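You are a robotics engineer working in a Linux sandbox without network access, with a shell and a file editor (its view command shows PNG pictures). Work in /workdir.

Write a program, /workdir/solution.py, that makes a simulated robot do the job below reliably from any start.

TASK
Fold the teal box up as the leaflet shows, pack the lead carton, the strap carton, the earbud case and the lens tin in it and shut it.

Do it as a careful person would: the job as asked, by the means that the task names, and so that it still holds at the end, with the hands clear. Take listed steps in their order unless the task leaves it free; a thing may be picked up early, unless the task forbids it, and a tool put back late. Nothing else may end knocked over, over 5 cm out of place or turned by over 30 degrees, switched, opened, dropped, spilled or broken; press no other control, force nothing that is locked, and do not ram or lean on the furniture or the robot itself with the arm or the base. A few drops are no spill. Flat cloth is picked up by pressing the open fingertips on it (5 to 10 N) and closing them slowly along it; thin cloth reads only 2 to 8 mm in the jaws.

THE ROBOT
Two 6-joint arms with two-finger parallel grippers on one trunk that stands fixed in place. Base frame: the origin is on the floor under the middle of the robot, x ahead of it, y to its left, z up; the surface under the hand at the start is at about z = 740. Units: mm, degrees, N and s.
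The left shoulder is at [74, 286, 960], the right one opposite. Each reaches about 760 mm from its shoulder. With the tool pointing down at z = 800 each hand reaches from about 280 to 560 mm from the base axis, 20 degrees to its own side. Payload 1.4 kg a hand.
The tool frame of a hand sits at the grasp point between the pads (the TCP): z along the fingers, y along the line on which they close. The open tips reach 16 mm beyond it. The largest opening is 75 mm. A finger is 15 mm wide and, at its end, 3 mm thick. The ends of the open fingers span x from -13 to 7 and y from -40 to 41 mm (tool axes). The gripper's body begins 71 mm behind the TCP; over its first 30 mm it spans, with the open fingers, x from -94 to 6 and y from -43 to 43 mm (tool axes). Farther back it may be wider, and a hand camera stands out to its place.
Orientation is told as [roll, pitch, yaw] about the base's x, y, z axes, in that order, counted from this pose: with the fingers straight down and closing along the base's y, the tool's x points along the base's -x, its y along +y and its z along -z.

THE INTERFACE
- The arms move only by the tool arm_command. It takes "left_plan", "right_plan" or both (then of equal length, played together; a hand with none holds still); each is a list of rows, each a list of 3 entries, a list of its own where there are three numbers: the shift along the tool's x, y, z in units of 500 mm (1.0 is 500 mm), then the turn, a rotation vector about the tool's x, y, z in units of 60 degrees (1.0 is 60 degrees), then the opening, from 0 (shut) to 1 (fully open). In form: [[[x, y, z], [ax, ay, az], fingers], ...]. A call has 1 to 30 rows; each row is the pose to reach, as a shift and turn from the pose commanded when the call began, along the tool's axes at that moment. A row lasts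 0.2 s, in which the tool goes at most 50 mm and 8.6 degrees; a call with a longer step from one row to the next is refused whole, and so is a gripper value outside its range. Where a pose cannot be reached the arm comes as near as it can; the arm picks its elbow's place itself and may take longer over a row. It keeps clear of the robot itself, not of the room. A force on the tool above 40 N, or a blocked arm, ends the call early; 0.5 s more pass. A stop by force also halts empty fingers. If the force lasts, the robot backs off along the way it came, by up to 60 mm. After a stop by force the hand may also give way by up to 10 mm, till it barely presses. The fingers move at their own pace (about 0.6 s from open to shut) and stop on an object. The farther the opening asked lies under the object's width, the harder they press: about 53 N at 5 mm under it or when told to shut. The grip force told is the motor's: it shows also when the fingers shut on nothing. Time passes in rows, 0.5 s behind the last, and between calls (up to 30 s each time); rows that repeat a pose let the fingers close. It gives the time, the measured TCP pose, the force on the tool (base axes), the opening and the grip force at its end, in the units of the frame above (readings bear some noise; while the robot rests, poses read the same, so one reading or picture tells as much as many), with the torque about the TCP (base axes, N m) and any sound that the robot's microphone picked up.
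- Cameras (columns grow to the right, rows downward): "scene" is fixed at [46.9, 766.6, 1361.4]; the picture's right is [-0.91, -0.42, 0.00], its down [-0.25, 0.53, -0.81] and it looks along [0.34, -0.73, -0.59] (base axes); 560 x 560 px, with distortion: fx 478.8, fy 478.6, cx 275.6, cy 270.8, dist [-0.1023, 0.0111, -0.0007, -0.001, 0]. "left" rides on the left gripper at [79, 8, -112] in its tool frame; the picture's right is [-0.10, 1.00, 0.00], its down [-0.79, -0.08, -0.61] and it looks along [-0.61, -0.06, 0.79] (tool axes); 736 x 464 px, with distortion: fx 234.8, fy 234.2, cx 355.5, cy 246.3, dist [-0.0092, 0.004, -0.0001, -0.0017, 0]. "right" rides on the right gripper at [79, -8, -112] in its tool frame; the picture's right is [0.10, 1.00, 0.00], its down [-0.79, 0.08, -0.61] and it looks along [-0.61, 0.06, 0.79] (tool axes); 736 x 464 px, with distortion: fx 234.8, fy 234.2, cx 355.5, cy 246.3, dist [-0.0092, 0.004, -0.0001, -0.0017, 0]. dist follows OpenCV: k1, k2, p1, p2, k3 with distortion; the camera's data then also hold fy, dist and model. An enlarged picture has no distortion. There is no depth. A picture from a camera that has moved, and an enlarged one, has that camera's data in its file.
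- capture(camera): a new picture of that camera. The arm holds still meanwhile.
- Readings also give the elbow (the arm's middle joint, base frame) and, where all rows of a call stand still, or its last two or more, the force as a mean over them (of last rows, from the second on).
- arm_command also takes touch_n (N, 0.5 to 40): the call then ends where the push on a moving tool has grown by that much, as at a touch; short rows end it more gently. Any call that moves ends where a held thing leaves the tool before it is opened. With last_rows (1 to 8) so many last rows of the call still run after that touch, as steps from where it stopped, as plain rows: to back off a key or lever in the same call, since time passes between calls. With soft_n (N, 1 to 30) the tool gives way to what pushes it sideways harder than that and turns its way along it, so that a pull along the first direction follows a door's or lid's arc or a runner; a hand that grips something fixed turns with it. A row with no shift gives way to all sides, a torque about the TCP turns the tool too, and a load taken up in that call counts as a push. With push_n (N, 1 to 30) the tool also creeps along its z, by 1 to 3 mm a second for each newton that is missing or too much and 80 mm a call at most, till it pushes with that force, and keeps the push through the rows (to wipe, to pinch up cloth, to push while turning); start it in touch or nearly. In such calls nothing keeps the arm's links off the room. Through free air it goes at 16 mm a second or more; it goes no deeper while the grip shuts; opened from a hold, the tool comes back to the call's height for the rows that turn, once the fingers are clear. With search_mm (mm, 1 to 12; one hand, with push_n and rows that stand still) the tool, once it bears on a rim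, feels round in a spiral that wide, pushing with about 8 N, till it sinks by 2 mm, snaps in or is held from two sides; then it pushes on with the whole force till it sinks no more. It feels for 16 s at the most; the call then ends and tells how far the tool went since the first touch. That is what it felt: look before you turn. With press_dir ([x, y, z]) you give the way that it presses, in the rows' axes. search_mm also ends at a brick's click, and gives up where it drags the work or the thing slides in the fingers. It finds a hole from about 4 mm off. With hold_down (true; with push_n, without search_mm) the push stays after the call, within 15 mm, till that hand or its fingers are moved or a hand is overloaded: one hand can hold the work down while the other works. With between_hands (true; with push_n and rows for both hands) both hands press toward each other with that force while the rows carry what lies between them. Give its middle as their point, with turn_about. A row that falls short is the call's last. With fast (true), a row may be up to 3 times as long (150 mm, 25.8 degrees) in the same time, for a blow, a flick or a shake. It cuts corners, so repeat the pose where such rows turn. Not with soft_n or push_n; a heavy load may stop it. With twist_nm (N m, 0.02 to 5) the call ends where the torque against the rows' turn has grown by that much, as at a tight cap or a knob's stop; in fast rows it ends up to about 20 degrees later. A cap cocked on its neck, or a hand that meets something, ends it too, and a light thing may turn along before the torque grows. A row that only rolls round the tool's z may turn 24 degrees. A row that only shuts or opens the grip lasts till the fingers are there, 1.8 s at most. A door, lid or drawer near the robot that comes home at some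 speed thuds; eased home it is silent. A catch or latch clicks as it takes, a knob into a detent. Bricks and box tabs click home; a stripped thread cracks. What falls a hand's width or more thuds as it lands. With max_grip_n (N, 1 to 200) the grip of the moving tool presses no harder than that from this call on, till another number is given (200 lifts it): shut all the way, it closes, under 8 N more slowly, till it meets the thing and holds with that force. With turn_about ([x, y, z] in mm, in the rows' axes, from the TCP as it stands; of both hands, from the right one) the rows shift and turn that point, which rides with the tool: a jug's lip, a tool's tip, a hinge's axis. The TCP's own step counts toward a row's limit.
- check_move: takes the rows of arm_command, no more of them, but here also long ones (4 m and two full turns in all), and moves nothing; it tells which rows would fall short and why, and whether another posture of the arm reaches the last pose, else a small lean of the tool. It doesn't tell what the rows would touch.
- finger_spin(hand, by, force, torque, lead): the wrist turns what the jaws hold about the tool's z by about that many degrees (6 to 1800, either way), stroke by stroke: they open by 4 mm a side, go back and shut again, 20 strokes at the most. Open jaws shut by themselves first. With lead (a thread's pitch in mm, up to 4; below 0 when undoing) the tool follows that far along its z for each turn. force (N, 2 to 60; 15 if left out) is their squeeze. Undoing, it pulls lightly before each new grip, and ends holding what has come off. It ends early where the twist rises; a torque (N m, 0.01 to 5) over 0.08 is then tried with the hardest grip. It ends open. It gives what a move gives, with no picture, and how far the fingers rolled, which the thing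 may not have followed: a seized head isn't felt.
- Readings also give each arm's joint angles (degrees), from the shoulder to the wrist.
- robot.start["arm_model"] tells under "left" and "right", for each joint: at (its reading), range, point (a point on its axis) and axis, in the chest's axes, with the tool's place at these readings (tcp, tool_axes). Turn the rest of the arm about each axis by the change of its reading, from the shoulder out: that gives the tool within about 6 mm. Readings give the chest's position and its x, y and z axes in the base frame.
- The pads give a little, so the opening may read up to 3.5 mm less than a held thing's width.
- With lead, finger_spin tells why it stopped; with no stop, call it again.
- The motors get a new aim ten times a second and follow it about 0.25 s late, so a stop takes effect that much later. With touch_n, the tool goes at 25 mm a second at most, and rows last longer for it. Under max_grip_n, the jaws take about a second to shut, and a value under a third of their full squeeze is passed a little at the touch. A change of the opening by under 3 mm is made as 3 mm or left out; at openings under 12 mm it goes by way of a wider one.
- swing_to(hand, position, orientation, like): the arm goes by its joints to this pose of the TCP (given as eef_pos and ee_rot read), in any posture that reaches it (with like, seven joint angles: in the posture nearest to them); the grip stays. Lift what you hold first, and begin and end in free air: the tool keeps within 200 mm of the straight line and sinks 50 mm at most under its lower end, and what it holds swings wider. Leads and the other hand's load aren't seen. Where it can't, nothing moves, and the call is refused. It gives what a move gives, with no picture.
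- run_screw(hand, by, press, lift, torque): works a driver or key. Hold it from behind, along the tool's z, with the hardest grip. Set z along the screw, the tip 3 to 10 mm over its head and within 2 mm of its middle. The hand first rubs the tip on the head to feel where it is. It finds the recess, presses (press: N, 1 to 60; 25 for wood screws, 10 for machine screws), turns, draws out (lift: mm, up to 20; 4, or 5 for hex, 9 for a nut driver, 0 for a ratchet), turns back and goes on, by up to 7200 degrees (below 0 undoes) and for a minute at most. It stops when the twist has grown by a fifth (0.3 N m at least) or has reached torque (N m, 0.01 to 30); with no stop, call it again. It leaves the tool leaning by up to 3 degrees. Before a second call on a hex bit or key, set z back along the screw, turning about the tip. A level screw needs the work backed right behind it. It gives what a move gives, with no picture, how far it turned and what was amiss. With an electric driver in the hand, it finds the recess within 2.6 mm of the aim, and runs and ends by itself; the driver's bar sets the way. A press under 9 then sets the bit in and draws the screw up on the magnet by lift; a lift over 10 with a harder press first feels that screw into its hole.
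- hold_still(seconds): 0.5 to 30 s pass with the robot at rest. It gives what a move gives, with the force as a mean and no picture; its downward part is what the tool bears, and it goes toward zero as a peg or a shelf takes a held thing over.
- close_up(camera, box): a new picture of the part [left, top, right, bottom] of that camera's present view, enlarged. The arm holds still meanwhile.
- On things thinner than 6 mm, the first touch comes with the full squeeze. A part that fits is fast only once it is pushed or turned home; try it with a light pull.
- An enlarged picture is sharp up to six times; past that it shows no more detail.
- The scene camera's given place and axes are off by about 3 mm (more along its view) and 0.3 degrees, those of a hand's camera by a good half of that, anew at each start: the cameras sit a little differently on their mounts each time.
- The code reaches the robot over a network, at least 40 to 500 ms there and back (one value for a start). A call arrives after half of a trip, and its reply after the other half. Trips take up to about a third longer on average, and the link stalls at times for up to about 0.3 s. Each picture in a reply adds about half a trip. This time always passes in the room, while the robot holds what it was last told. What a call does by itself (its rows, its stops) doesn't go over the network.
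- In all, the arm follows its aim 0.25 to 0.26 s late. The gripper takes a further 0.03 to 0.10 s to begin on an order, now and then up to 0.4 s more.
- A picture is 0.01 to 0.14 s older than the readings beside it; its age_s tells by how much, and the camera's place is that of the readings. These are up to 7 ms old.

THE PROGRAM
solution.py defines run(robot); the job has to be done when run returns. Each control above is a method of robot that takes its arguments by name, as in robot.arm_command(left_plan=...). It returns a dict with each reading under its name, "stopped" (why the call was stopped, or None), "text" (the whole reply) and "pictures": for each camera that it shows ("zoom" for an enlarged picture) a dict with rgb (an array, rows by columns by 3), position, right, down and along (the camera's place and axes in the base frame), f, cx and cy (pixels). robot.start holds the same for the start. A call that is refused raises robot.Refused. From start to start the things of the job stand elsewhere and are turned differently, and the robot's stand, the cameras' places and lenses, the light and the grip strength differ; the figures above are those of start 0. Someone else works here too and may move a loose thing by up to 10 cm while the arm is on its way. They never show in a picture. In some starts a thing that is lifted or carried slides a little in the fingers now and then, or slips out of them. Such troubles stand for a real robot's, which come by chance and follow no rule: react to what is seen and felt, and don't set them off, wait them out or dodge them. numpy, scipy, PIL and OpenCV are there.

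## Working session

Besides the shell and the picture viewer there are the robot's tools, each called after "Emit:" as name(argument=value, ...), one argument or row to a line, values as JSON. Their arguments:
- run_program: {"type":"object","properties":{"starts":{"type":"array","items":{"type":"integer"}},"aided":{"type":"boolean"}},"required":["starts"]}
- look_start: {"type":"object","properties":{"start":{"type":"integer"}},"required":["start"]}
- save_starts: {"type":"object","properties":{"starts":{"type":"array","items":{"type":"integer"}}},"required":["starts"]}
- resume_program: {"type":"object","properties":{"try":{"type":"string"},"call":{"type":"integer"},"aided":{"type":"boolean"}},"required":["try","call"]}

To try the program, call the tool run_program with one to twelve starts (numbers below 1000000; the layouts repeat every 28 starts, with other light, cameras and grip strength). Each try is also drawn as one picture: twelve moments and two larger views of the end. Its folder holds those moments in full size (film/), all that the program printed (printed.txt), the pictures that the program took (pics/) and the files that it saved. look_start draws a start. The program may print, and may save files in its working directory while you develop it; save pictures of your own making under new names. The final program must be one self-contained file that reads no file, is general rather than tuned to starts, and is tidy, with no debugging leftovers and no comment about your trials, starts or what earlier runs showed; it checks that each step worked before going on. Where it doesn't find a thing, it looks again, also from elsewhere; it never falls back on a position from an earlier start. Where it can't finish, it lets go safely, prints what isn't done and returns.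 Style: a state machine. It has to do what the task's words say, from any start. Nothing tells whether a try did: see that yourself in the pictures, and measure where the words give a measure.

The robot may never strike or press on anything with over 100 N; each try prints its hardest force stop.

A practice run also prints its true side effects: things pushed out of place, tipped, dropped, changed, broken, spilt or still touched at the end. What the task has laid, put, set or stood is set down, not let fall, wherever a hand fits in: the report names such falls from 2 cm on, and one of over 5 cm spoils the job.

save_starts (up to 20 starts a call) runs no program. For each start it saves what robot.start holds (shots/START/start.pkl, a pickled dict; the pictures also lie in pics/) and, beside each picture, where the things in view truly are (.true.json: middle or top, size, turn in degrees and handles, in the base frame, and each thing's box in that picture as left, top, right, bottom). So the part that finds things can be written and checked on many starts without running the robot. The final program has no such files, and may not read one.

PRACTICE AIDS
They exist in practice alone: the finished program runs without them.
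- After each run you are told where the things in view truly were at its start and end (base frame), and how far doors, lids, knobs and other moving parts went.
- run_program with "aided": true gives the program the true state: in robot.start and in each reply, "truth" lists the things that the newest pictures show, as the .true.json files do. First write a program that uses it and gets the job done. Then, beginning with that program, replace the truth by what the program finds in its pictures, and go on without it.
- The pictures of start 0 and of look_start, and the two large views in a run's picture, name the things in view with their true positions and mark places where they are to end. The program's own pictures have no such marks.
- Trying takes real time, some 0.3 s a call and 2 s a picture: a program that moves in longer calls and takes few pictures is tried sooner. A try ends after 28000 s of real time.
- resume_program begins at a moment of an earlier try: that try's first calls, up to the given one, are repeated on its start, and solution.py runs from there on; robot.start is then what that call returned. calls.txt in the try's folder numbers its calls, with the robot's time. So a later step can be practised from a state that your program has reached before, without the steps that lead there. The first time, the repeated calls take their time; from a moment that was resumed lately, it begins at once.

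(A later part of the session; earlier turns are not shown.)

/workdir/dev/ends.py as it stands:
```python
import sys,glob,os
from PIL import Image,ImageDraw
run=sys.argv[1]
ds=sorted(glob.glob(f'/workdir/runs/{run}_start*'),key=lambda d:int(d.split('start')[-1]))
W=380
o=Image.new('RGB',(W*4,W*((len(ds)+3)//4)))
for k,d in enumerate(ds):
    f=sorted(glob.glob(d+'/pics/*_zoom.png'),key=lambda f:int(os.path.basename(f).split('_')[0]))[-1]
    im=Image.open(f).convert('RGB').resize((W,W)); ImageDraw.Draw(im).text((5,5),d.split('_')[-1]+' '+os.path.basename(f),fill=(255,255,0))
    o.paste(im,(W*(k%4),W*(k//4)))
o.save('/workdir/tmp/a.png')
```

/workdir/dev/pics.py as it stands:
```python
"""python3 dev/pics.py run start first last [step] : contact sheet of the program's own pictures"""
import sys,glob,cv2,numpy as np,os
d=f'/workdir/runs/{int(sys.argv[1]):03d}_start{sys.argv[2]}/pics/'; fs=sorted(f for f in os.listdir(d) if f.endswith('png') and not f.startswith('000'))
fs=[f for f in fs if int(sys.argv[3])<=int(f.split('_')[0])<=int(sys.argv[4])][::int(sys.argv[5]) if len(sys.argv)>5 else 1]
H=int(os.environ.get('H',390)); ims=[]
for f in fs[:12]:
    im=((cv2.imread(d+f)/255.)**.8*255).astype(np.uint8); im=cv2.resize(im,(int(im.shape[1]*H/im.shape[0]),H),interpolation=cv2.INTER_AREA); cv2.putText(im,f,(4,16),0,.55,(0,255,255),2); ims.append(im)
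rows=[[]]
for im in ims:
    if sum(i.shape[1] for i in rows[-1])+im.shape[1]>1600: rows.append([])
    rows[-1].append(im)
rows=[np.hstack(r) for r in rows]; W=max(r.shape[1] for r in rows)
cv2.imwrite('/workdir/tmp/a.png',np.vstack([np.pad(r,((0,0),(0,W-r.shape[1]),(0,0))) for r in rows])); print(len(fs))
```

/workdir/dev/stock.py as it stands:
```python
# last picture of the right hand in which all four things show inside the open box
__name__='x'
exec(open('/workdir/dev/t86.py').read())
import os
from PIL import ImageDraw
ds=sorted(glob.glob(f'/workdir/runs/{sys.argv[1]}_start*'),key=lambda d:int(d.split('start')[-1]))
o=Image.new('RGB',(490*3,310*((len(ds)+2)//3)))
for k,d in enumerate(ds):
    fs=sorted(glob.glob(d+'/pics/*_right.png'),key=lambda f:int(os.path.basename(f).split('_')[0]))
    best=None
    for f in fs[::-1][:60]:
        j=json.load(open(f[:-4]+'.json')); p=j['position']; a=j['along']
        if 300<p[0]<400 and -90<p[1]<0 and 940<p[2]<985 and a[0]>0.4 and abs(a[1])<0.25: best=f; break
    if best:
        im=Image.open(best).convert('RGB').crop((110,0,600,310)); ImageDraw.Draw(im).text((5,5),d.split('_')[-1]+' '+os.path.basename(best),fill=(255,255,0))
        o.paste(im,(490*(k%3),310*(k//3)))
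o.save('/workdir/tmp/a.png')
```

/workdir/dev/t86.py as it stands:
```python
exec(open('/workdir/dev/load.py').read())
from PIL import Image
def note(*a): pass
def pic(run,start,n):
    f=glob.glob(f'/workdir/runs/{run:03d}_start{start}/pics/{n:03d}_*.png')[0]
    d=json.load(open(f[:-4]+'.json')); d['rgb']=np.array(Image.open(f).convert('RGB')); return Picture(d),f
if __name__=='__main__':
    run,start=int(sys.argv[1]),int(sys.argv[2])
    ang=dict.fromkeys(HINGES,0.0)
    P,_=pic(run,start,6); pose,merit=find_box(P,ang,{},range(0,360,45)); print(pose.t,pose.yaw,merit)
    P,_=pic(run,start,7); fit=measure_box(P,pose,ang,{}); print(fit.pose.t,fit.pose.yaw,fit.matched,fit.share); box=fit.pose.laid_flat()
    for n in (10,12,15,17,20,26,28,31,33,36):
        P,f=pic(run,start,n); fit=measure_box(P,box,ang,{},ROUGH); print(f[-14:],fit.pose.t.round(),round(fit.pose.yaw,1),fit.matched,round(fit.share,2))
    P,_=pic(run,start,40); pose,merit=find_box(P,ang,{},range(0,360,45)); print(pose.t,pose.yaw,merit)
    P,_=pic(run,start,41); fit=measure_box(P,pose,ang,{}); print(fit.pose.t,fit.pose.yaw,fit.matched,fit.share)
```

Emit:
run_program(
  starts=[163,164,165,166,167,168,169,170,171,172,173,174],
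)

```text
start 163: the program ran to its end; ended at 2352 s after 885 calls; force stops 1, the hardest at 40 N; side effects: none; picture: runs/149_start163/film.png
truly, at the start (base frame, mm): teal box middle [429.0, 115.0, 741.0], turned 12.0 degrees; lead carton middle [562.0, -315.0, 750.0], turned -177.0 degrees; teal box inside top [429.0, 117.0, 743.0], turned 12.0 degrees; strap carton middle [545.0, -232.0, 748.0], turned -99.0 degrees; earbud case middle [680.0, -118.0, 750.0], turned 106.0 degrees; lens tin middle [376.0, -247.0, 749.0], turned 146.0 degrees; teal box left side middle [308.0, 89.0, 741.0], turned to -0.0 degrees (shut 90.0, open 0.0); teal box left front ear middle [330.0, -11.0, 741.0], turned to -0.0 degrees (shut 90.0, open 0.0); teal box left back ear middle [287.0, 189.0, 741.0], turned to 0.0 degrees (shut 90.0, open 0.0); teal box front wall middle [451.0, 14.0, 741.0], turned to -0.0 degrees (shut 90.0, open 0.0); teal box wall top middle [457.0, -15.0, 741.0], turned to -0.0 degrees (shut 90.0, open 0.0); teal box back wall middle [407.0, 216.0, 741.0], turned to -0.0 degrees (shut 90.0, open 0.0); teal box inner wall middle [463.0, -44.0, 741.0], turned to -0.0 degrees (shut 90.0, open 0.0); teal box left lid wing middle [276.0, 291.0, 741.0], turned to 0.0 degrees (shut 90.0, open 0.0); teal box right side middle [549.0, 141.0, 741.0], turned to 0.0 degrees (shut 90.0, open 0.0); teal box lid middle [386.0, 312.0, 741.0], turned to -0.0 degrees (shut 90.0, open 0.0)
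truly, at the end (base frame, mm): teal box middle [417.0, -31.0, 741.0], turned 2.0 degrees; lead carton middle [461.0, -55.0, 753.0], turned -179.0 degrees; teal box inside top [417.0, -29.0, 743.0], turned 2.0 degrees; strap carton middle [380.0, -60.0, 751.0], turned 3.0 degrees; earbud case middle [373.0, -5.0, 753.0], turned -1.0 degrees; lens tin middle [465.0, 5.0, 752.0], turned -132.0 degrees
truly, parts that move: teal box left side turns from 90 (shut) to 0 (open) degrees: -0 at the start, -0 to 155.5 on the way, 89.7 at the end; teal box left front ear turns from 90 (shut) to 0 (open) degrees: -0 at the start, -52.3 to 151.1 on the way, 89.6 at the end; teal box left back ear turns from 90 (shut) to 0 (open) degrees: 0 at the start, -52.6 to 151.4 on the way, 89.5 at the end; teal box front wall turns from 90 (shut) to 0 (open) degrees: -0 at the start, -2.4 to 90.6 on the way, 89.5 at the end; teal box wall top turns from 90 (shut) to 0 (open) degrees: -0 at the start, -0.2 to 87.8 on the way, 85.2 at the end; teal box back wall turns from 90 (shut) to 0 (open) degrees: -0 at the start, -6.6 to 90.5 on the way, 87.7 at the end; teal box inner wall turns from 90 (shut) to 0 (open) degrees: -0 at the start, -0 to 122.8 on the way, 94 at the end; teal box left lid wing turns from 90 (shut) to 0 (open) degrees: 0 at the start, 0 to 151.1 on the way, 88.6 at the end
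Trouble in 'fold the front wall': a move ended early: stopped in row 17 (right hand): the force on the tool passed its limit at 40 N (the readings are from after the stop); the commanded pose is now the measured one.
The box is folded, packed and shut.

start 164: the program ran to its end; ended at 3085 s after 1007 calls; force stops 0; side effects: none; picture: runs/149_start164/film.png
truly, at the start (base frame, mm): teal box middle [366.0, 320.0, 741.0], turned 29.0 degrees; lead carton middle [277.0, 42.0, 750.0], turned 108.0 degrees; teal box inside top [365.0, 322.0, 743.0], turned 29.0 degrees; strap carton middle [373.0, 11.0, 748.0], turned -166.0 degrees; earbud case middle [499.0, 28.0, 750.0], turned -11.0 degrees; lens tin middle [347.0, -156.0, 749.0], turned -60.0 degrees; yellow lead middle [337.0, -335.0, 742.0]; teal box left side middle [258.0, 261.0, 741.0], turned to 0.0 degrees (shut 90.0, open 0.0); teal box back wall middle [316.0, 411.0, 741.0], turned to -0.0 degrees (shut 90.0, open 0.0); teal box left back ear middle [209.0, 351.0, 741.0], turned to 0.0 degrees (shut 90.0, open 0.0); teal box front wall middle [415.0, 230.0, 741.0], turned to -0.0 degrees (shut 90.0, open 0.0); large yellow plug middle [458.0, -359.0, 744.0], turned -90.0 degrees; teal box left front ear middle [307.0, 171.0, 741.0], turned to -0.0 degrees (shut 90.0, open 0.0); small red plug middle [457.0, -421.0, 744.0], turned -90.0 degrees; teal box wall top middle [430.0, 203.0, 741.0], turned to -0.0 degrees (shut 90.0, open 0.0); small yellow plug middle [457.0, -311.0, 744.0], turned -90.0 degrees
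truly, at the end (base frame, mm): 
truly, parts that move: teal box left side turns from 90 (shut) to 0 (open) degrees: 0 at the start, 0 to 148.8 on the way, 89.7 at the end; teal box back wall turns from 90 (shut) to 0 (open) degrees: -0 at the start, -1.5 to 90.5 on the way, 87.8 at the end; teal box left back ear turns from 90 (shut) to 0 (open) degrees: 0 at the start, -29.6 to 150.6 on the way, 89.5 at the end; teal box front wall turns from 90 (shut) to 0 (open) degrees: -0 at the start, -1.8 to 90.6 on the way, 89.5 at the end; teal box left front ear turns from 90 (shut) to 0 (open) degrees: -0 at the start, -29.2 to 150.7 on the way, 89.6 at the end; teal box wall top turns from 90 (shut) to 0 (open) degrees: -0 at the start, -0.2 to 88 on the way, 84.9 at the end; teal box inner wall turns from 90 (shut) to 0 (open) degrees: -0 at the start, -0 to 124.2 on the way, 94.4 at the end; teal box right front ear turns from 90 (shut) to 0 (open) degrees: -0 at the start, -29.6 to 151.8 on the way, 89.6 at the end
The box is folded, packed and shut.

start 165: the program ran to its end; ended at 2375 s after 925 calls; force stops 0; side effects: none; picture: runs/149_start165/film.png
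truly, at the start (base frame, mm): teal box middle [491.0, 51.0, 741.0], turned 2.0 degrees; lead carton middle [540.0, -238.0, 750.0], turned -154.0 degrees; teal box inside top [491.0, 53.0, 743.0], turned 2.0 degrees; strap carton middle [730.0, -163.0, 748.0], turned -172.0 degrees; earbud case middle [435.0, -252.0, 750.0], turned -78.0 degrees; lens tin middle [680.0, -246.0, 749.0], turned -39.0 degrees; teal box left side middle [368.0, 47.0, 741.0], turned to 0.0 degrees (shut 90.0, open 0.0); teal box left back ear middle [364.0, 150.0, 741.0], turned to 0.0 degrees (shut 90.0, open 0.0); teal box left front ear middle [371.0, -55.0, 741.0], turned to -0.0 degrees (shut 90.0, open 0.0); teal box inner wall middle [496.0, -112.0, 741.0], turned to -0.0 degrees (shut 90.0, open 0.0); teal box wall top middle [495.0, -82.0, 741.0], turned to -0.0 degrees (shut 90.0, open 0.0); teal box left lid wing middle [372.0, 252.0, 741.0], turned to 0.0 degrees (shut 90.0, open 0.0); teal box back wall middle [487.0, 154.0, 741.0], turned to -0.0 degrees (shut 90.0, open 0.0); teal box front wall middle [494.0, -52.0, 741.0], turned to -0.0 degrees (shut 90.0, open 0.0); yellow lead middle [487.0, -535.0, 742.0]; teal box lid middle [484.0, 252.0, 741.0], turned to 0.0 degrees (shut 90.0, open 0.0)
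truly, at the end (base frame, mm): teal box middle [433.0, -38.0, 741.0], turned 1.0 degrees; lead carton middle [471.0, -64.0, 753.0], turned -180.0 degrees; teal box inside top [433.0, -36.0, 743.0], turned 1.0 degrees; strap carton middle [396.0, -70.0, 751.0], turned -179.0 degrees; earbud case middle [396.0, -11.0, 753.0], turned -179.0 degrees
truly, parts that move: teal box left side turns from 90 (shut) to 0 (open) degrees: 0 at the start, 0 to 160.7 on the way, 89.7 at the end; teal box left back ear turns from 90 (shut) to 0 (open) degrees: 0 at the start, -75.9 to 151.7 on the way, 89.5 at the end; teal box left front ear turns from 90 (shut) to 0 (open) degrees: -0 at the start, -75.9 to 151.1 on the way, 89.6 at the end; teal box inner wall turns from 90 (shut) to 0 (open) degrees: -0 at the start, -0.1 to 132.5 on the way, 94.7 at the end; teal box wall top turns from 90 (shut) to 0 (open) degrees: -0 at the start, -0.2 to 88 on the way, 84.7 at the end; teal box left lid wing turns from 90 (shut) to 0 (open) degrees: 0 at the start, 0 to 150.5 on the way, 88.5 at the end; teal box back wall turns from 90 (shut) to 0 (open) degrees: -0 at the start, -6.6 to 90.5 on the way, 87.8 at the end; teal box front wall turns from 90 (shut) to 0 (open) degrees: -0 at the start, -1.4 to 90.6 on the way, 89.5 at the end
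The box is folded, packed and shut.

start 166: the program ran to its end; ended at 2240 s after 860 calls; force stops 0; side effects: none; picture: runs/149_start166/film.png
truly, at the start (base frame, mm): teal box middle [451.0, 101.0, 741.0], turned 1.0 degrees; lead carton middle [348.0, -240.0, 750.0], turned 31.0 degrees; teal box inside top [451.0, 102.0, 743.0], turned 1.0 degrees; strap carton middle [307.0, -84.0, 748.0], turned 18.0 degrees; earbud case middle [502.0, -375.0, 750.0], turned 60.0 degrees; lens tin middle [497.0, -198.0, 749.0], turned 52.0 degrees; teal box left side middle [328.0, 98.0, 741.0], turned to 0.0 degrees (shut 90.0, open 0.0); teal box left front ear middle [331.0, -5.0, 741.0], turned to -0.0 degrees (shut 90.0, open 0.0); teal box left back ear middle [326.0, 200.0, 741.0], turned to 0.0 degrees (shut 90.0, open 0.0); teal box front wall middle [454.0, -3.0, 741.0], turned to -0.0 degrees (shut 90.0, open 0.0); teal box wall top middle [455.0, -32.0, 741.0], turned to -0.0 degrees (shut 90.0, open 0.0); teal box inner wall middle [455.0, -62.0, 741.0], turned to -0.0 degrees (shut 90.0, open 0.0); teal box back wall middle [449.0, 204.0, 741.0], turned to -0.0 degrees (shut 90.0, open 0.0); teal box left lid wing middle [334.0, 302.0, 741.0], turned to 0.0 degrees (shut 90.0, open 0.0); yellow lead middle [337.0, -535.0, 742.0]; small yellow plug middle [457.0, -511.0, 744.0], turned -90.0 degrees
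truly, at the end (base frame, mm): teal box middle [422.0, -33.0, 741.0], turned 0.0 degrees; lead carton middle [460.0, -57.0, 753.0], turned 1.0 degrees; teal box inside top [422.0, -31.0, 743.0], turned 0.0 degrees; strap carton middle [377.0, -60.0, 751.0], turned 0.0 degrees; earbud case middle [386.0, -3.0, 753.0], turned -179.0 degrees; lens tin middle [470.0, 2.0, 752.0], turned -128.0 degrees
truly, parts that move: teal box left side turns from 90 (shut) to 0 (open) degrees: 0 at the start, 0 to 151.7 on the way, 89.7 at the end; teal box left front ear turns from 90 (shut) to 0 (open) degrees: -0 at the start, -39.7 to 151.6 on the way, 89.6 at the end; teal box left back ear turns from 90 (shut) to 0 (open) degrees: 0 at the start, -40 to 150.1 on the way, 89.5 at the end; teal box front wall turns from 90 (shut) to 0 (open) degrees: -0 at the start, -3.6 to 92.1 on the way, 89.5 at the end; teal box wall top turns from 90 (shut) to 0 (open) degrees: -0 at the start, -0.2 to 88.8 on the way, 85.6 at the end; teal box inner wall turns from 90 (shut) to 0 (open) degrees: -0 at the start, -0 to 123 on the way, 93.7 at the end; teal box back wall turns from 90 (shut) to 0 (open) degrees: -0 at the start, -3 to 90.5 on the way, 87.8 at the end; teal box left lid wing turns from 90 (shut) to 0 (open) degrees: 0 at the start, 0 to 150.6 on the way, 88.6 at the end
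Trouble in 'lock the front wall': the inner wall has not come in over the ears.
The box is folded, packed and shut.

start 167: the program ran to its end; ended at 2577 s after 877 calls; force stops 0; side effects: none; picture: runs/149_start167/film.png
truly, at the start (base frame, mm): teal box middle [482.0, 164.0, 741.0], turned 12.0 degrees; lead carton middle [419.0, -257.0, 750.0], turned -150.0 degrees; teal box inside top [482.0, 166.0, 743.0], turned 12.0 degrees; strap carton middle [392.0, -153.0, 748.0], turned -25.0 degrees; earbud case middle [418.0, -351.0, 750.0], turned 172.0 degrees; lens tin middle [536.0, -148.0, 749.0], turned 54.0 degrees; teal box left side middle [362.0, 138.0, 741.0], turned to 0.0 degrees (shut 90.0, open 0.0); teal box left front ear middle [384.0, 38.0, 741.0], turned to -0.0 degrees (shut 90.0, open 0.0); teal box left back ear middle [340.0, 238.0, 741.0], turned to 0.0 degrees (shut 90.0, open 0.0); teal box front wall middle [504.0, 63.0, 741.0], turned to -0.0 degrees (shut 90.0, open 0.0); teal box back wall middle [460.0, 265.0, 741.0], turned to -0.0 degrees (shut 90.0, open 0.0); teal box wall top middle [510.0, 34.0, 741.0], turned to -0.0 degrees (shut 90.0, open 0.0); teal box left lid wing middle [329.0, 340.0, 741.0], turned to 0.0 degrees (shut 90.0, open 0.0); teal box inner wall middle [516.0, 5.0, 741.0], turned to -0.0 degrees (shut 90.0, open 0.0); yellow lead middle [387.0, -485.0, 742.0]; small yellow plug middle [507.0, -461.0, 744.0], turned -90.0 degrees
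truly, at the end (base frame, mm): teal box middle [431.0, -46.0, 741.0], turned -1.0 degrees; lead carton middle [475.0, -75.0, 753.0], turned 179.0 degrees; teal box inside top [431.0, -44.0, 743.0], turned -1.0 degrees; strap carton middle [387.0, -75.0, 751.0], turned 1.0 degrees; earbud case middle [381.0, -17.0, 753.0], turned 178.0 degrees; lens tin middle [472.0, -14.0, 752.0], turned -156.0 degrees
truly, parts that move: teal box left side turns from 90 (shut) to 0 (open) degrees: 0 at the start, 0 to 150 on the way, 89.7 at the end; teal box left front ear turns from 90 (shut) to 0 (open) degrees: -0 at the start, -33.5 to 151.3 on the way, 89.6 at the end; teal box left back ear turns from 90 (shut) to 0 (open) degrees: 0 at the start, -33.9 to 151.1 on the way, 89.5 at the end; teal box front wall turns from 90 (shut) to 0 (open) degrees: -0 at the start, -2 to 90.6 on the way, 89.5 at the end; teal box back wall turns from 90 (shut) to 0 (open) degrees: -0 at the start, -1.3 to 90.5 on the way, 87.8 at the end; teal box wall top turns from 90 (shut) to 0 (open) degrees: -0 at the start, -0.1 to 86.9 on the way, 84.3 at the end; teal box left lid wing turns from 90 (shut) to 0 (open) degrees: 0 at the start, 0 to 150.9 on the way, 88.7 at the end; teal box inner wall turns from 90 (shut) to 0 (open) degrees: -0 at the start, -0.1 to 127.3 on the way, 94.9 at the end
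Trouble in 'fold the near side wall': the strap carton is no longer where it was.
Trouble in 'fold the near side wall': a finger has come down on something beside the strap carton.
Trouble in 'lock the front wall': the inner wall has not come in over the ears.
The box is folded, packed and shut.

start 168: the program ran to its end; ended at 2479 s after 839 calls; force stops 0; side effects: none; picture: runs/149_start168/film.png
truly, at the start (base frame, mm): teal box middle [411.0, 96.0, 741.0], turned 8.0 degrees; lead carton middle [417.0, -174.0, 750.0], turned 153.0 degrees; teal box inside top [411.0, 98.0, 743.0], turned 8.0 degrees; strap carton middle [302.0, -185.0, 748.0], turned 4.0 degrees; earbud case middle [382.0, -249.0, 750.0], turned 7.0 degrees; lens tin middle [555.0, -209.0, 749.0], turned -145.0 degrees; teal box left side middle [289.0, 79.0, 741.0], turned to 0.0 degrees (shut 90.0, open 0.0); teal box left front ear middle [303.0, -22.0, 741.0], turned to -0.0 degrees (shut 90.0, open 0.0); teal box left back ear middle [275.0, 181.0, 741.0], turned to 0.0 degrees (shut 90.0, open 0.0); teal box inner wall middle [434.0, -65.0, 741.0], turned to -0.0 degrees (shut 90.0, open 0.0); teal box front wall middle [425.0, -6.0, 741.0], turned to -0.0 degrees (shut 90.0, open 0.0); teal box wall top middle [429.0, -36.0, 741.0], turned to -0.0 degrees (shut 90.0, open 0.0); teal box back wall middle [397.0, 199.0, 741.0], turned to -0.0 degrees (shut 90.0, open 0.0); teal box left lid wing middle [271.0, 283.0, 741.0], turned to 0.0 degrees (shut 90.0, open 0.0); teal box right side middle [533.0, 113.0, 741.0], turned to 0.0 degrees (shut 90.0, open 0.0); teal box lid middle [383.0, 296.0, 741.0], turned to 0.0 degrees (shut 90.0, open 0.0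)
truly, at the end (base frame, mm): teal box middle [428.0, -38.0, 741.0], turned 0.0 degrees; lead carton middle [477.0, -63.0, 753.0], turned 180.0 degrees; teal box inside top [428.0, -36.0, 743.0], turned 0.0 degrees; strap carton middle [379.0, -65.0, 751.0], turned 0.0 degrees; earbud case middle [383.0, -10.0, 753.0], turned -1.0 degrees; lens tin middle [472.0, -3.0, 752.0], turned -94.0 degrees
truly, parts that move: teal box left side turns from 90 (shut) to 0 (open) degrees: 0 at the start, 0 to 151.4 on the way, 89.8 at the end; teal box left front ear turns from 90 (shut) to 0 (open) degrees: -0 at the start, -38.4 to 151.3 on the way, 89.6 at the end; teal box left back ear turns from 90 (shut) to 0 (open) degrees: 0 at the start, -38.8 to 150.5 on the way, 89.5 at the end; teal box inner wall turns from 90 (shut) to 0 (open) degrees: -0 at the start, -0 to 124.1 on the way, 92.9 at the end; teal box front wall turns from 90 (shut) to 0 (open) degrees: -0 at the start, -2.4 to 90.6 on the way, 89.5 at the end; teal box wall top turns from 90 (shut) to 0 (open) degrees: -0 at the start, -0.2 to 88.1 on the way, 86.4 at the end; teal box back wall turns from 90 (shut) to 0 (open) degrees: -0 at the start, -2.9 to 90.5 on the way, 87.8 at the end; teal box left lid wing turns from 90 (shut) to 0 (open) degrees: 0 at the start, 0 to 151.9 on the way, 88.8 at the end
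The box is folded, packed and shut.

start 169: the program ran to its end; ended at 2713 s after 1018 calls; force stops 1, the hardest at 40 N; side effects: none; picture: runs/149_start169/film.png
truly, at the start (base frame, mm): teal box middle [479.0, 168.0, 742.0], turned 34.0 degrees; lead carton middle [446.0, -254.0, 750.0], turned -37.0 degrees; teal box inside top [478.0, 170.0, 743.0], turned 34.0 degrees; strap carton middle [332.0, -99.0, 748.0], turned 152.0 degrees; earbud case middle [475.0, -332.0, 750.0], turned 178.0 degrees; lens tin middle [476.0, -134.0, 749.0], turned 157.0 degrees; teal box left side middle [376.0, 100.0, 742.0], turned to -0.0 degrees (shut 90.0, open 0.0); teal box left back ear middle [319.0, 185.0, 742.0], turned to -0.0 degrees (shut 90.0, open 0.0); teal box left front ear middle [434.0, 15.0, 742.0], turned to -0.0 degrees (shut 90.0, open 0.0); teal box left lid wing middle [271.0, 275.0, 741.0], turned to 0.0 degrees (shut 90.0, open 0.0); yellow lead middle [387.0, -485.0, 742.0]; small yellow plug middle [507.0, -461.0, 744.0], turned -90.0 degrees; teal box back wall middle [421.0, 254.0, 742.0], turned to -0.1 degrees (shut 90.0, open 0.0); teal box front wall middle [536.0, 82.0, 742.0], turned to 0.0 degrees (shut 90.0, open 0.0); teal box wall top middle [553.0, 58.0, 742.0], turned to -0.0 degrees (shut 90.0, open 0.0); large yellow plug middle [508.0, -509.0, 744.0], turned -90.0 degrees
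truly, at the end (base frame, mm): teal box middle [419.0, -48.0, 741.0], turned 0.0 degrees; lead carton middle [458.0, -45.0, 753.0], turned -3.0 degrees; teal box inside top [419.0, -46.0, 743.0], turned 0.0 degrees; strap carton middle [381.0, -32.0, 751.0], turned 2.0 degrees; earbud case middle [377.0, 4.0, 753.0], turned -178.0 degrees; lens tin middle [463.0, 1.0, 752.0], turned -48.0 degrees
truly, parts that move: teal box left side turns from 90 (shut) to 0 (open) degrees: -0 at the start, -0 to 156.7 on the way, 89.8 at the end; teal box left back ear turns from 90 (shut) to 0 (open) degrees: -0 at the start, -61.9 to 151.6 on the way, 89.5 at the end; teal box left front ear turns from 90 (shut) to 0 (open) degrees: -0 at the start, -61.9 to 151.2 on the way, 89.6 at the end; teal box left lid wing turns from 90 (shut) to 0 (open) degrees: 0 at the start, 0 to 151.2 on the way, 88.1 at the end; teal box back wall turns from 90 (shut) to 0 (open) degrees: -0.1 at the start, -1.4 to 90.5 on the way, 87.7 at the end; teal box front wall turns from 90 (shut) to 0 (open) degrees: 0 at the start, -1.3 to 90.6 on the way, 89.5 at the end; teal box wall top turns from 90 (shut) to 0 (open) degrees: -0 at the start, -0.2 to 89.1 on the way, 85.8 at the end; teal box inner wall turns from 90 (shut) to 0 (open) degrees: 0 at the start, 0 to 131.5 on the way, 93.5 at the end
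Trouble in 'turn the near front ear in': a move ended early: stopped in row 3 (left hand): the force on the tool passed its limit at 40 N (the readings are from after the stop); the commanded pose is now the measured one.
Trouble in 'pack the things': the right hand does not see the box as expected.
The box is folded, packed and shut.

start 170: the program ran to its end; ended at 2519 s after 886 calls; force stops 0; side effects: none; picture: runs/149_start170/film.png
truly, at the start (base frame, mm): teal box middle [443.0, 135.0, 741.0], turned 21.0 degrees; lead carton middle [640.0, -77.0, 750.0], turned 171.0 degrees; teal box inside top [442.0, 136.0, 743.0], turned 21.0 degrees; strap carton middle [488.0, -340.0, 748.0], turned 154.0 degrees; earbud case middle [401.0, -159.0, 750.0], turned -165.0 degrees; lens tin middle [538.0, -107.0, 749.0], turned 85.0 degrees; teal box left side middle [328.0, 90.0, 741.0], turned to 0.0 degrees (shut 90.0, open 0.0); teal box left front ear middle [365.0, -6.0, 741.0], turned to -0.0 degrees (shut 90.0, open 0.0); teal box left back ear middle [291.0, 185.0, 741.0], turned to 0.0 degrees (shut 90.0, open 0.0); teal box inner wall middle [502.0, -17.0, 741.0], turned to -0.0 degrees (shut 90.0, open 0.0); teal box wall top middle [491.0, 11.0, 741.0], turned to -0.0 degrees (shut 90.0, open 0.0); teal box left lid wing middle [264.0, 284.0, 741.0], turned to 0.0 degrees (shut 90.0, open 0.0); teal box back wall middle [405.0, 231.0, 741.0], turned to -0.0 degrees (shut 90.0, open 0.0); teal box front wall middle [480.0, 39.0, 741.0], turned to -0.0 degrees (shut 90.0, open 0.0); yellow lead middle [437.0, -485.0, 742.0]; teal box lid middle [369.0, 322.0, 741.0], turned to -0.0 degrees (shut 90.0, open 0.0)
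truly, at the end (base frame, mm): teal box middle [435.0, -47.0, 741.0], turned -1.0 degrees; lead carton middle [489.0, -72.0, 753.0], turned -173.0 degrees; teal box inside top [435.0, -45.0, 743.0], turned -1.0 degrees; strap carton middle [394.0, -76.0, 751.0], turned -180.0 degrees; earbud case middle [397.0, -19.0, 753.0], turned 177.0 degrees; lens tin middle [479.0, -14.0, 752.0], turned -159.0 degrees
truly, parts that move: teal box left side turns from 90 (shut) to 0 (open) degrees: 0 at the start, 0 to 151.6 on the way, 89.7 at the end; teal box left front ear turns from 90 (shut) to 0 (open) degrees: -0 at the start, -39.3 to 151.5 on the way, 89.6 at the end; teal box left back ear turns from 90 (shut) to 0 (open) degrees: 0 at the start, -39.7 to 150.5 on the way, 89.5 at the end; teal box inner wall turns from 90 (shut) to 0 (open) degrees: -0 at the start, -0.1 to 124.6 on the way, 93.3 at the end; teal box wall top turns from 90 (shut) to 0 (open) degrees: -0 at the start, -0.1 to 88 on the way, 86.1 at the end; teal box left lid wing turns from 90 (shut) to 0 (open) degrees: 0 at the start, 0 to 151.4 on the way, 88.8 at the end; teal box back wall turns from 90 (shut) to 0 (open) degrees: -0 at the start, -2.5 to 90.5 on the way, 87.8 at the end; teal box front wall turns from 90 (shut) to 0 (open) degrees: -0 at the start, -2.4 to 90.6 on the way, 89.5 at the end
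The box is folded, packed and shut.

start 171: the program ran to its end; ended at 2388 s after 909 calls; force stops 0; side effects: none; picture: runs/149_start171/film.png
truly, at the start (base frame, mm): teal box middle [432.0, 239.0, 741.0], turned 16.0 degrees; lead carton middle [380.0, -137.0, 750.0], turned -63.0 degrees; teal box inside top [431.0, 240.0, 743.0], turned 16.0 degrees; strap carton middle [336.0, -39.0, 748.0], turned 165.0 degrees; earbud case middle [280.0, 82.0, 750.0], turned 9.0 degrees; lens tin middle [660.0, -38.0, 749.0], turned -95.0 degrees; yellow lead middle [387.0, -335.0, 742.0]; small red plug middle [507.0, -421.0, 744.0], turned -90.0 degrees; teal box left side middle [313.0, 205.0, 741.0], turned to 0.0 degrees (shut 90.0, open 0.0); large yellow plug middle [508.0, -359.0, 744.0], turned -90.0 degrees; teal box left front ear middle [341.0, 107.0, 741.0], turned to -0.0 degrees (shut 90.0, open 0.0); small yellow plug middle [507.0, -311.0, 744.0], turned -90.0 degrees; teal box left back ear middle [285.0, 304.0, 741.0], turned to 0.0 degrees (shut 90.0, open 0.0); pocket power bank middle [623.0, -475.0, 771.0], turned -90.0 degrees; teal box front wall middle [460.0, 140.0, 741.0], turned to -0.0 degrees (shut 90.0, open 0.0); pocket power bank middle [623.0, -420.0, 771.0], turned -90.0 degrees
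truly, at the end (base frame, mm): teal box middle [426.0, -36.0, 741.0], turned -1.0 degrees; lead carton middle [472.0, -63.0, 753.0], turned -178.0 degrees; teal box inside top [426.0, -35.0, 743.0], turned -1.0 degrees; strap carton middle [382.0, -64.0, 751.0], turned 179.0 degrees; earbud case middle [377.0, -6.0, 753.0], turned 0.0 degrees; lens tin middle [467.0, -1.0, 752.0], turned -37.0 degrees
truly, parts that move: teal box left side turns from 90 (shut) to 0 (open) degrees: 0 at the start, 0 to 158.6 on the way, 89.8 at the end; teal box left front ear turns from 90 (shut) to 0 (open) degrees: -0 at the start, -61.9 to 151.6 on the way, 89.6 at the end; teal box left back ear turns from 90 (shut) to 0 (open) degrees: 0 at the start, -62.1 to 151.1 on the way, 89.5 at the end; teal box front wall turns from 90 (shut) to 0 (open) degrees: -0 at the start, -2.4 to 90.7 on the way, 89.5 at the end; teal box inner wall turns from 90 (shut) to 0 (open) degrees: -0 at the start, -0.1 to 124.4 on the way, 93 at the end; teal box wall top turns from 90 (shut) to 0 (open) degrees: -0 at the start, -0.2 to 88.7 on the way, 86.4 at the end; teal box right front ear turns from 90 (shut) to 0 (open) degrees: -0 at the start, -32.4 to 151.7 on the way, 89.6 at the end; teal box right side turns from 90 (shut) to 0 (open) degrees: 0 at the start, 0 to 149.7 on the way, 89.2 at the end
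Trouble in 'fold the near side wall': the earbud case is no longer where it was.
Trouble in 'raise the back wall': the right hand does not see the box as expected.
The box is folded, packed and shut.

start 172: the program ran to its end; ended at 2381 s after 863 calls; force stops 0; side effects: none; picture: runs/149_start172/film.png
truly, at the start (base frame, mm): teal box middle [455.0, 130.0, 741.0], turned 7.0 degrees; lead carton middle [529.0, -162.0, 750.0], turned -53.0 degrees; teal box inside top [455.0, 132.0, 743.0], turned 7.0 degrees; strap carton middle [489.0, -53.0, 751.0], turned -91.0 degrees; earbud case middle [391.0, -218.0, 750.0], turned -175.0 degrees; lens tin middle [615.0, -84.0, 749.0], turned 29.0 degrees; teal box left side middle [333.0, 114.0, 741.0], turned to 0.0 degrees (shut 90.0, open 0.0); teal box left back ear middle [320.0, 216.0, 741.0], turned to 0.0 degrees (shut 90.0, open 0.0); teal box left front ear middle [346.0, 13.0, 741.0], turned to -0.0 degrees (shut 90.0, open 0.0); teal box back wall middle [442.0, 232.0, 741.0], turned to 0.0 degrees (shut 90.0, open 0.0); teal box left lid wing middle [318.0, 319.0, 741.0], turned to 0.0 degrees (shut 90.0, open 0.0); teal box front wall middle [468.0, 28.0, 741.0], turned to -0.0 degrees (shut 90.0, open 0.0); teal box inner wall middle [476.0, -31.0, 741.0], turned to 0.0 degrees (shut 90.0, open 0.0); teal box wall top middle [472.0, -2.0, 741.0], turned to -0.0 degrees (shut 90.0, open 0.0); teal box lid middle [429.0, 330.0, 741.0], turned to 0.0 degrees (shut 90.0, open 0.0); teal box right side middle [577.0, 146.0, 741.0], turned to -0.0 degrees (shut 90.0, open 0.0)
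truly, at the end (base frame, mm): teal box middle [411.0, -50.0, 741.0], turned -1.0 degrees; lead carton middle [456.0, -78.0, 753.0], turned 179.0 degrees; teal box inside top [411.0, -48.0, 743.0], turned -1.0 degrees; strap carton middle [372.0, -80.0, 751.0], turned 180.0 degrees; earbud case middle [373.0, -22.0, 753.0], turned 179.0 degrees; lens tin middle [454.0, -17.0, 752.0], turned -143.0 degrees
truly, parts that move: teal box left side turns from 90 (shut) to 0 (open) degrees: 0 at the start, 0 to 157.8 on the way, 89.7 at the end; teal box left back ear turns from 90 (shut) to 0 (open) degrees: 0 at the start, -59.7 to 151.7 on the way, 89.5 at the end; teal box left front ear turns from 90 (shut) to 0 (open) degrees: -0 at the start, -59.4 to 150.4 on the way, 89.6 at the end; teal box back wall turns from 90 (shut) to 0 (open) degrees: 0 at the start, -12 to 90.5 on the way, 87.7 at the end; teal box left lid wing turns from 90 (shut) to 0 (open) degrees: 0 at the start, 0 to 151.3 on the way, 88.6 at the end; teal box front wall turns from 90 (shut) to 0 (open) degrees: -0 at the start, -2 to 90.6 on the way, 89.5 at the end; teal box inner wall turns from 90 (shut) to 0 (open) degrees: 0 at the start, 0 to 126.6 on the way, 93.8 at the end; teal box wall top turns from 90 (shut) to 0 (open) degrees: -0 at the start, -0.2 to 88.1 on the way, 85.4 at the end
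The box is folded, packed and shut.

start 173: the program ran to its end; ended at 2192 s after 857 calls; force stops 0; side effects: none; picture: runs/149_start173/film.png
truly, at the start (base frame, mm): teal box middle [412.0, 183.0, 742.0], turned -2.0 degrees; lead carton middle [335.0, -237.0, 750.0], turned 164.0 degrees; teal box inside top [412.0, 184.0, 743.0], turned -2.0 degrees; strap carton middle [438.0, -128.0, 748.0], turned 73.0 degrees; earbud case middle [516.0, -91.0, 750.0], turned -104.0 degrees; lens tin middle [583.0, -99.0, 749.0], turned 95.0 degrees; teal box left front ear middle [286.0, 83.0, 742.0], turned to -0.0 degrees (shut 90.0, open 0.0); teal box left side middle [288.0, 186.0, 742.0], turned to -0.0 degrees (shut 90.0, open 0.0); yellow lead middle [387.0, -385.0, 742.0]; teal box front wall middle [409.0, 79.0, 742.0], turned to 0.0 degrees (shut 90.0, open 0.0); teal box wall top middle [408.0, 49.0, 742.0], turned to -0.0 degrees (shut 90.0, open 0.0); teal box inner wall middle [407.0, 20.0, 742.0], turned to 0.0 degrees (shut 90.0, open 0.0); teal box left back ear middle [291.0, 288.0, 742.0], turned to -0.0 degrees (shut 90.0, open 0.0); small red plug middle [507.0, -471.0, 744.0], turned -90.0 degrees; large yellow plug middle [508.0, -409.0, 744.0], turned -90.0 degrees; small yellow plug middle [507.0, -361.0, 744.0], turned -90.0 degrees
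truly, at the end (base frame, mm): teal box middle [423.0, -57.0, 741.0], turned -1.0 degrees; lead carton middle [468.0, -86.0, 753.0], turned 179.0 degrees; teal box inside top [423.0, -56.0, 743.0], turned -1.0 degrees; strap carton middle [372.0, -88.0, 751.0], turned -1.0 degrees; earbud case middle [384.0, -31.0, 753.0], turned 178.0 degrees; lens tin middle [469.0, -25.0, 752.0], turned -170.0 degrees
truly, parts that move: teal box left front ear turns from 90 (shut) to 0 (open) degrees: -0 at the start, -49.1 to 151.6 on the way, 89.6 at the end; teal box left side turns from 90 (shut) to 0 (open) degrees: -0 at the start, -0 to 154.5 on the way, 89.7 at the end; teal box front wall turns from 90 (shut) to 0 (open) degrees: 0 at the start, -4.2 to 90.6 on the way, 89.5 at the end; teal box wall top turns from 90 (shut) to 0 (open) degrees: -0 at the start, -0.2 to 88.2 on the way, 85.4 at the end; teal box inner wall turns from 90 (shut) to 0 (open) degrees: 0 at the start, 0 to 130 on the way, 93.9 at the end; teal box left back ear turns from 90 (shut) to 0 (open) degrees: -0 at the start, -49.4 to 151.4 on the way, 89.5 at the end; teal box right front ear turns from 90 (shut) to 0 (open) degrees: -0 at the start, -24.1 to 151.8 on the way, 89.6 at the end; teal box right side turns from 90 (shut) to 0 (open) degrees: -0 at the start, -0 to 146.8 on the way, 89.7 at the end
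The box is folded, packed and shut.

start 174: the program ran to its end; ended at 2689 s after 896 calls; force stops 0; side effects: none; picture: runs/149_start174/film.png
truly, at the start (base frame, mm): teal box middle [526.0, 80.0, 741.0], turned 18.0 degrees; lead carton middle [549.0, -358.0, 750.0], turned 5.0 degrees; teal box inside top [525.0, 81.0, 743.0], turned 18.0 degrees; strap carton middle [432.0, -143.0, 748.0], turned -178.0 degrees; earbud case middle [495.0, -219.0, 750.0], turned 13.0 degrees; lens tin middle [621.0, -219.0, 749.0], turned 92.0 degrees; teal box left back ear middle [378.0, 140.0, 741.0], turned to 0.0 degrees (shut 90.0, open 0.0); teal box left side middle [409.0, 42.0, 741.0], turned to 0.0 degrees (shut 90.0, open 0.0); teal box left lid wing middle [357.0, 240.0, 741.0], turned to 0.0 degrees (shut 90.0, open 0.0); teal box left front ear middle [440.0, -55.0, 741.0], turned to -0.0 degrees (shut 90.0, open 0.0); teal box back wall middle [495.0, 178.0, 741.0], turned to -0.0 degrees (shut 90.0, open 0.0); teal box lid middle [465.0, 272.0, 741.0], turned to 0.0 degrees (shut 90.0, open 0.0); teal box front wall middle [557.0, -19.0, 741.0], turned to -0.0 degrees (shut 90.0, open 0.0); teal box wall top middle [567.0, -47.0, 741.0], turned to -0.0 degrees (shut 90.0, open 0.0); teal box lid flap middle [436.0, 361.0, 741.0], turned to 0.0 degrees (shut 90.0, open 0.0); teal box inner wall middle [576.0, -75.0, 741.0], turned to -0.0 degrees (shut 90.0, open 0.0)
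truly, at the end (base frame, mm): teal box middle [428.0, -41.0, 741.0], turned 0.0 degrees; lead carton middle [474.0, -69.0, 753.0], turned 1.0 degrees; teal box inside top [428.0, -39.0, 743.0], turned 0.0 degrees; strap carton middle [385.0, -73.0, 751.0], turned -179.0 degrees; earbud case middle [391.0, -14.0, 753.0], turned -1.0 degrees
truly, parts that move: teal box left back ear turns from 90 (shut) to 0 (open) degrees: 0 at the start, -59.9 to 152.6 on the way, 89.7 at the end; teal box left side turns from 90 (shut) to 0 (open) degrees: 0 at the start, 0 to 157.9 on the way, 89.7 at the end; teal box left lid wing turns from 90 (shut) to 0 (open) degrees: 0 at the start, 0 to 150.8 on the way, 88.6 at the end; teal box left front ear turns from 90 (shut) to 0 (open) degrees: -0 at the start, -59.6 to 151.9 on the way, 89.6 at the end; teal box back wall turns from 90 (shut) to 0 (open) degrees: -0 at the start, -7.1 to 90.5 on the way, 87.8 at the end; teal box lid turns from 90 (shut) to 0 (open) degrees: 0 at the start, -0.9 to 94.9 on the way, 94.9 at the end; teal box front wall turns from 90 (shut) to 0 (open) degrees: -0 at the start, -5.4 to 90.6 on the way, 89.5 at the end; teal box wall top turns from 90 (shut) to 0 (open) degrees: -0 at the start, -0.2 to 87.5 on the way, 85.1 at the end
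Trouble in 'fold the near side wall': the earbud case is no longer where it was.
The box is folded, packed and shut.
```

```bash
cd /workdir && python3 dev/ends.py 149 && cp tmp/a.png tmp/ends149.png && python3 dev/stock.py 149 && cp tmp/a.png tmp/stock149.png; cmp solution.py tmp/final_149.py && echo same; ls runs/149_start169/pics | grep png | sort -n | tail -62 | sed 's/.png//' | tr '\n' ' '
```

```text
same
775_zoom 778_right 783_right 795_right 804_scene 805_zoom 808_right 810_zoom 813_right 824_scene 825_zoom 829_right 841_right 842_right 846_zoom 849_right 851_right 859_right 868_right 869_right 873_zoom 876_right 879_right 888_right 897_right 898_right 902_zoom 905_right 908_right 916_right 925_right 926_right 930_zoom 934_right 937_right 945_right 955_right 956_right 960_scene 961_zoom 964_right 966_zoom 969_left 979_scene 980_zoom 983_left 994_scene 995_zoom 998_right 1000_zoom 1003_right 1013_right 1024_scene 1025_zoom 1029_right 1044_right 1052_right 1058_right 1064_right 1073_scene 1074_zoom 1077_right 
```

View /workdir/tmp/ends149.png

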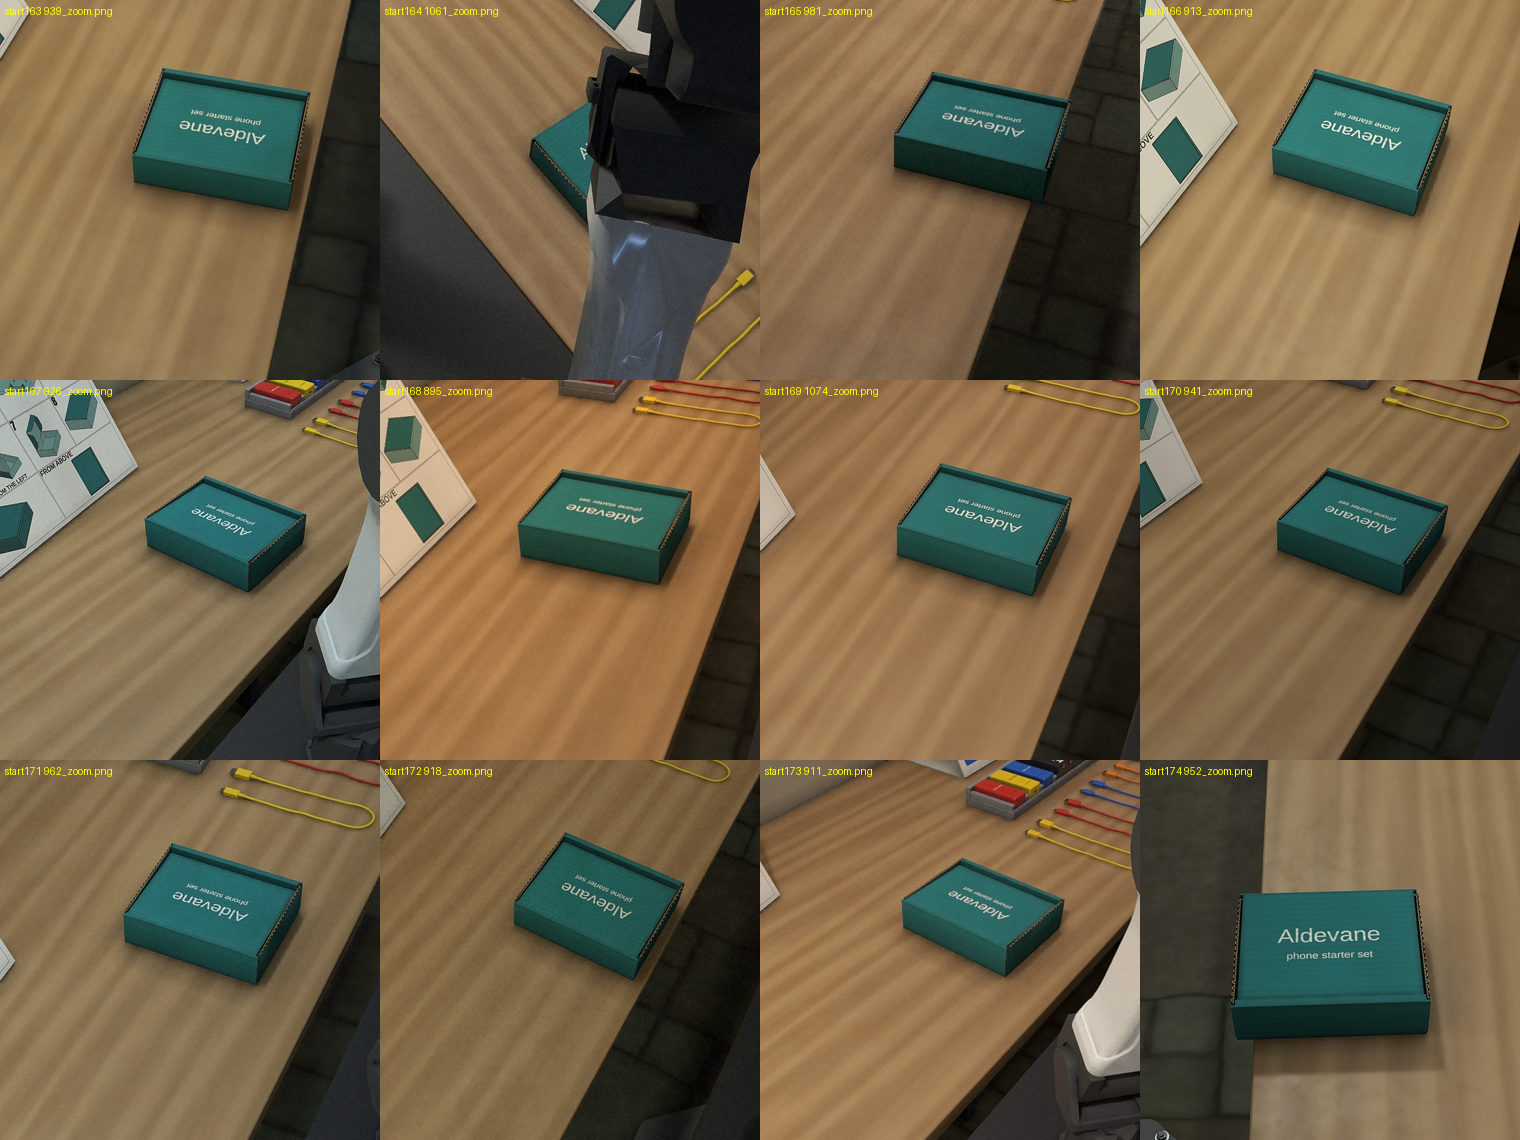

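View /workdir/tmp/stock149.png

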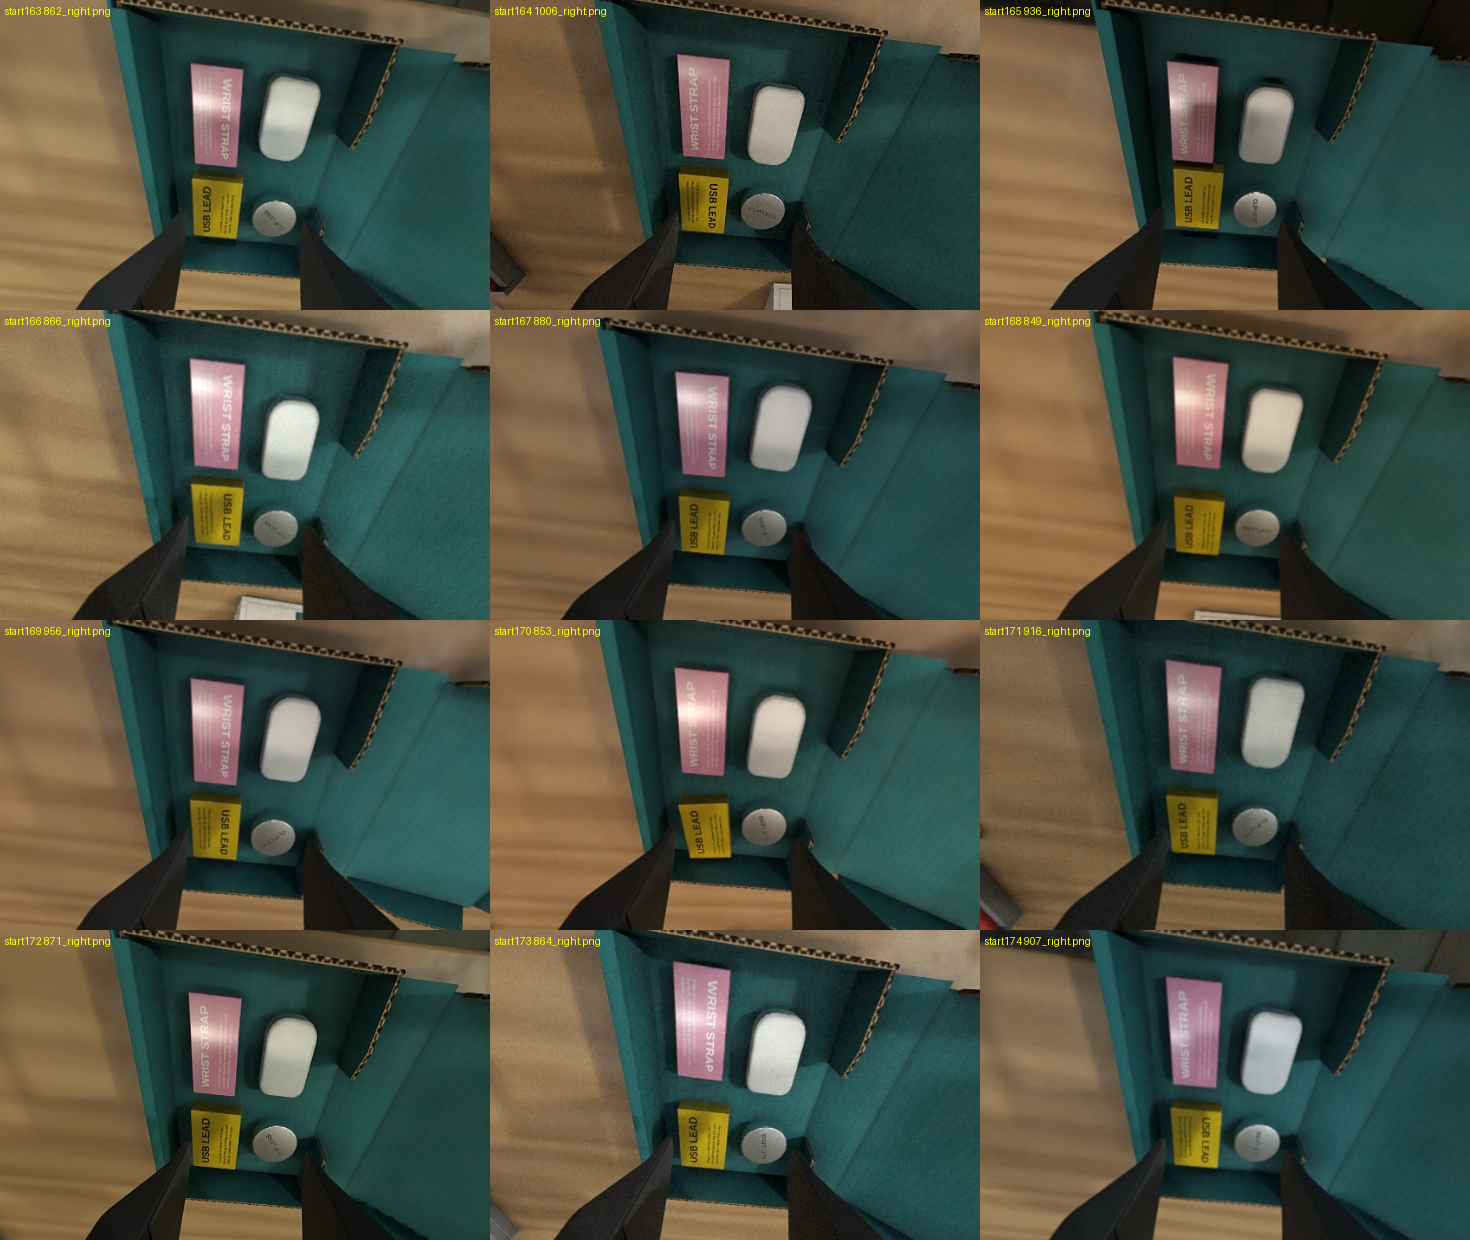

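```bash
cd /workdir && H=300 python3 dev/pics.py 149 169 956 1064 2
```

```text
11
```

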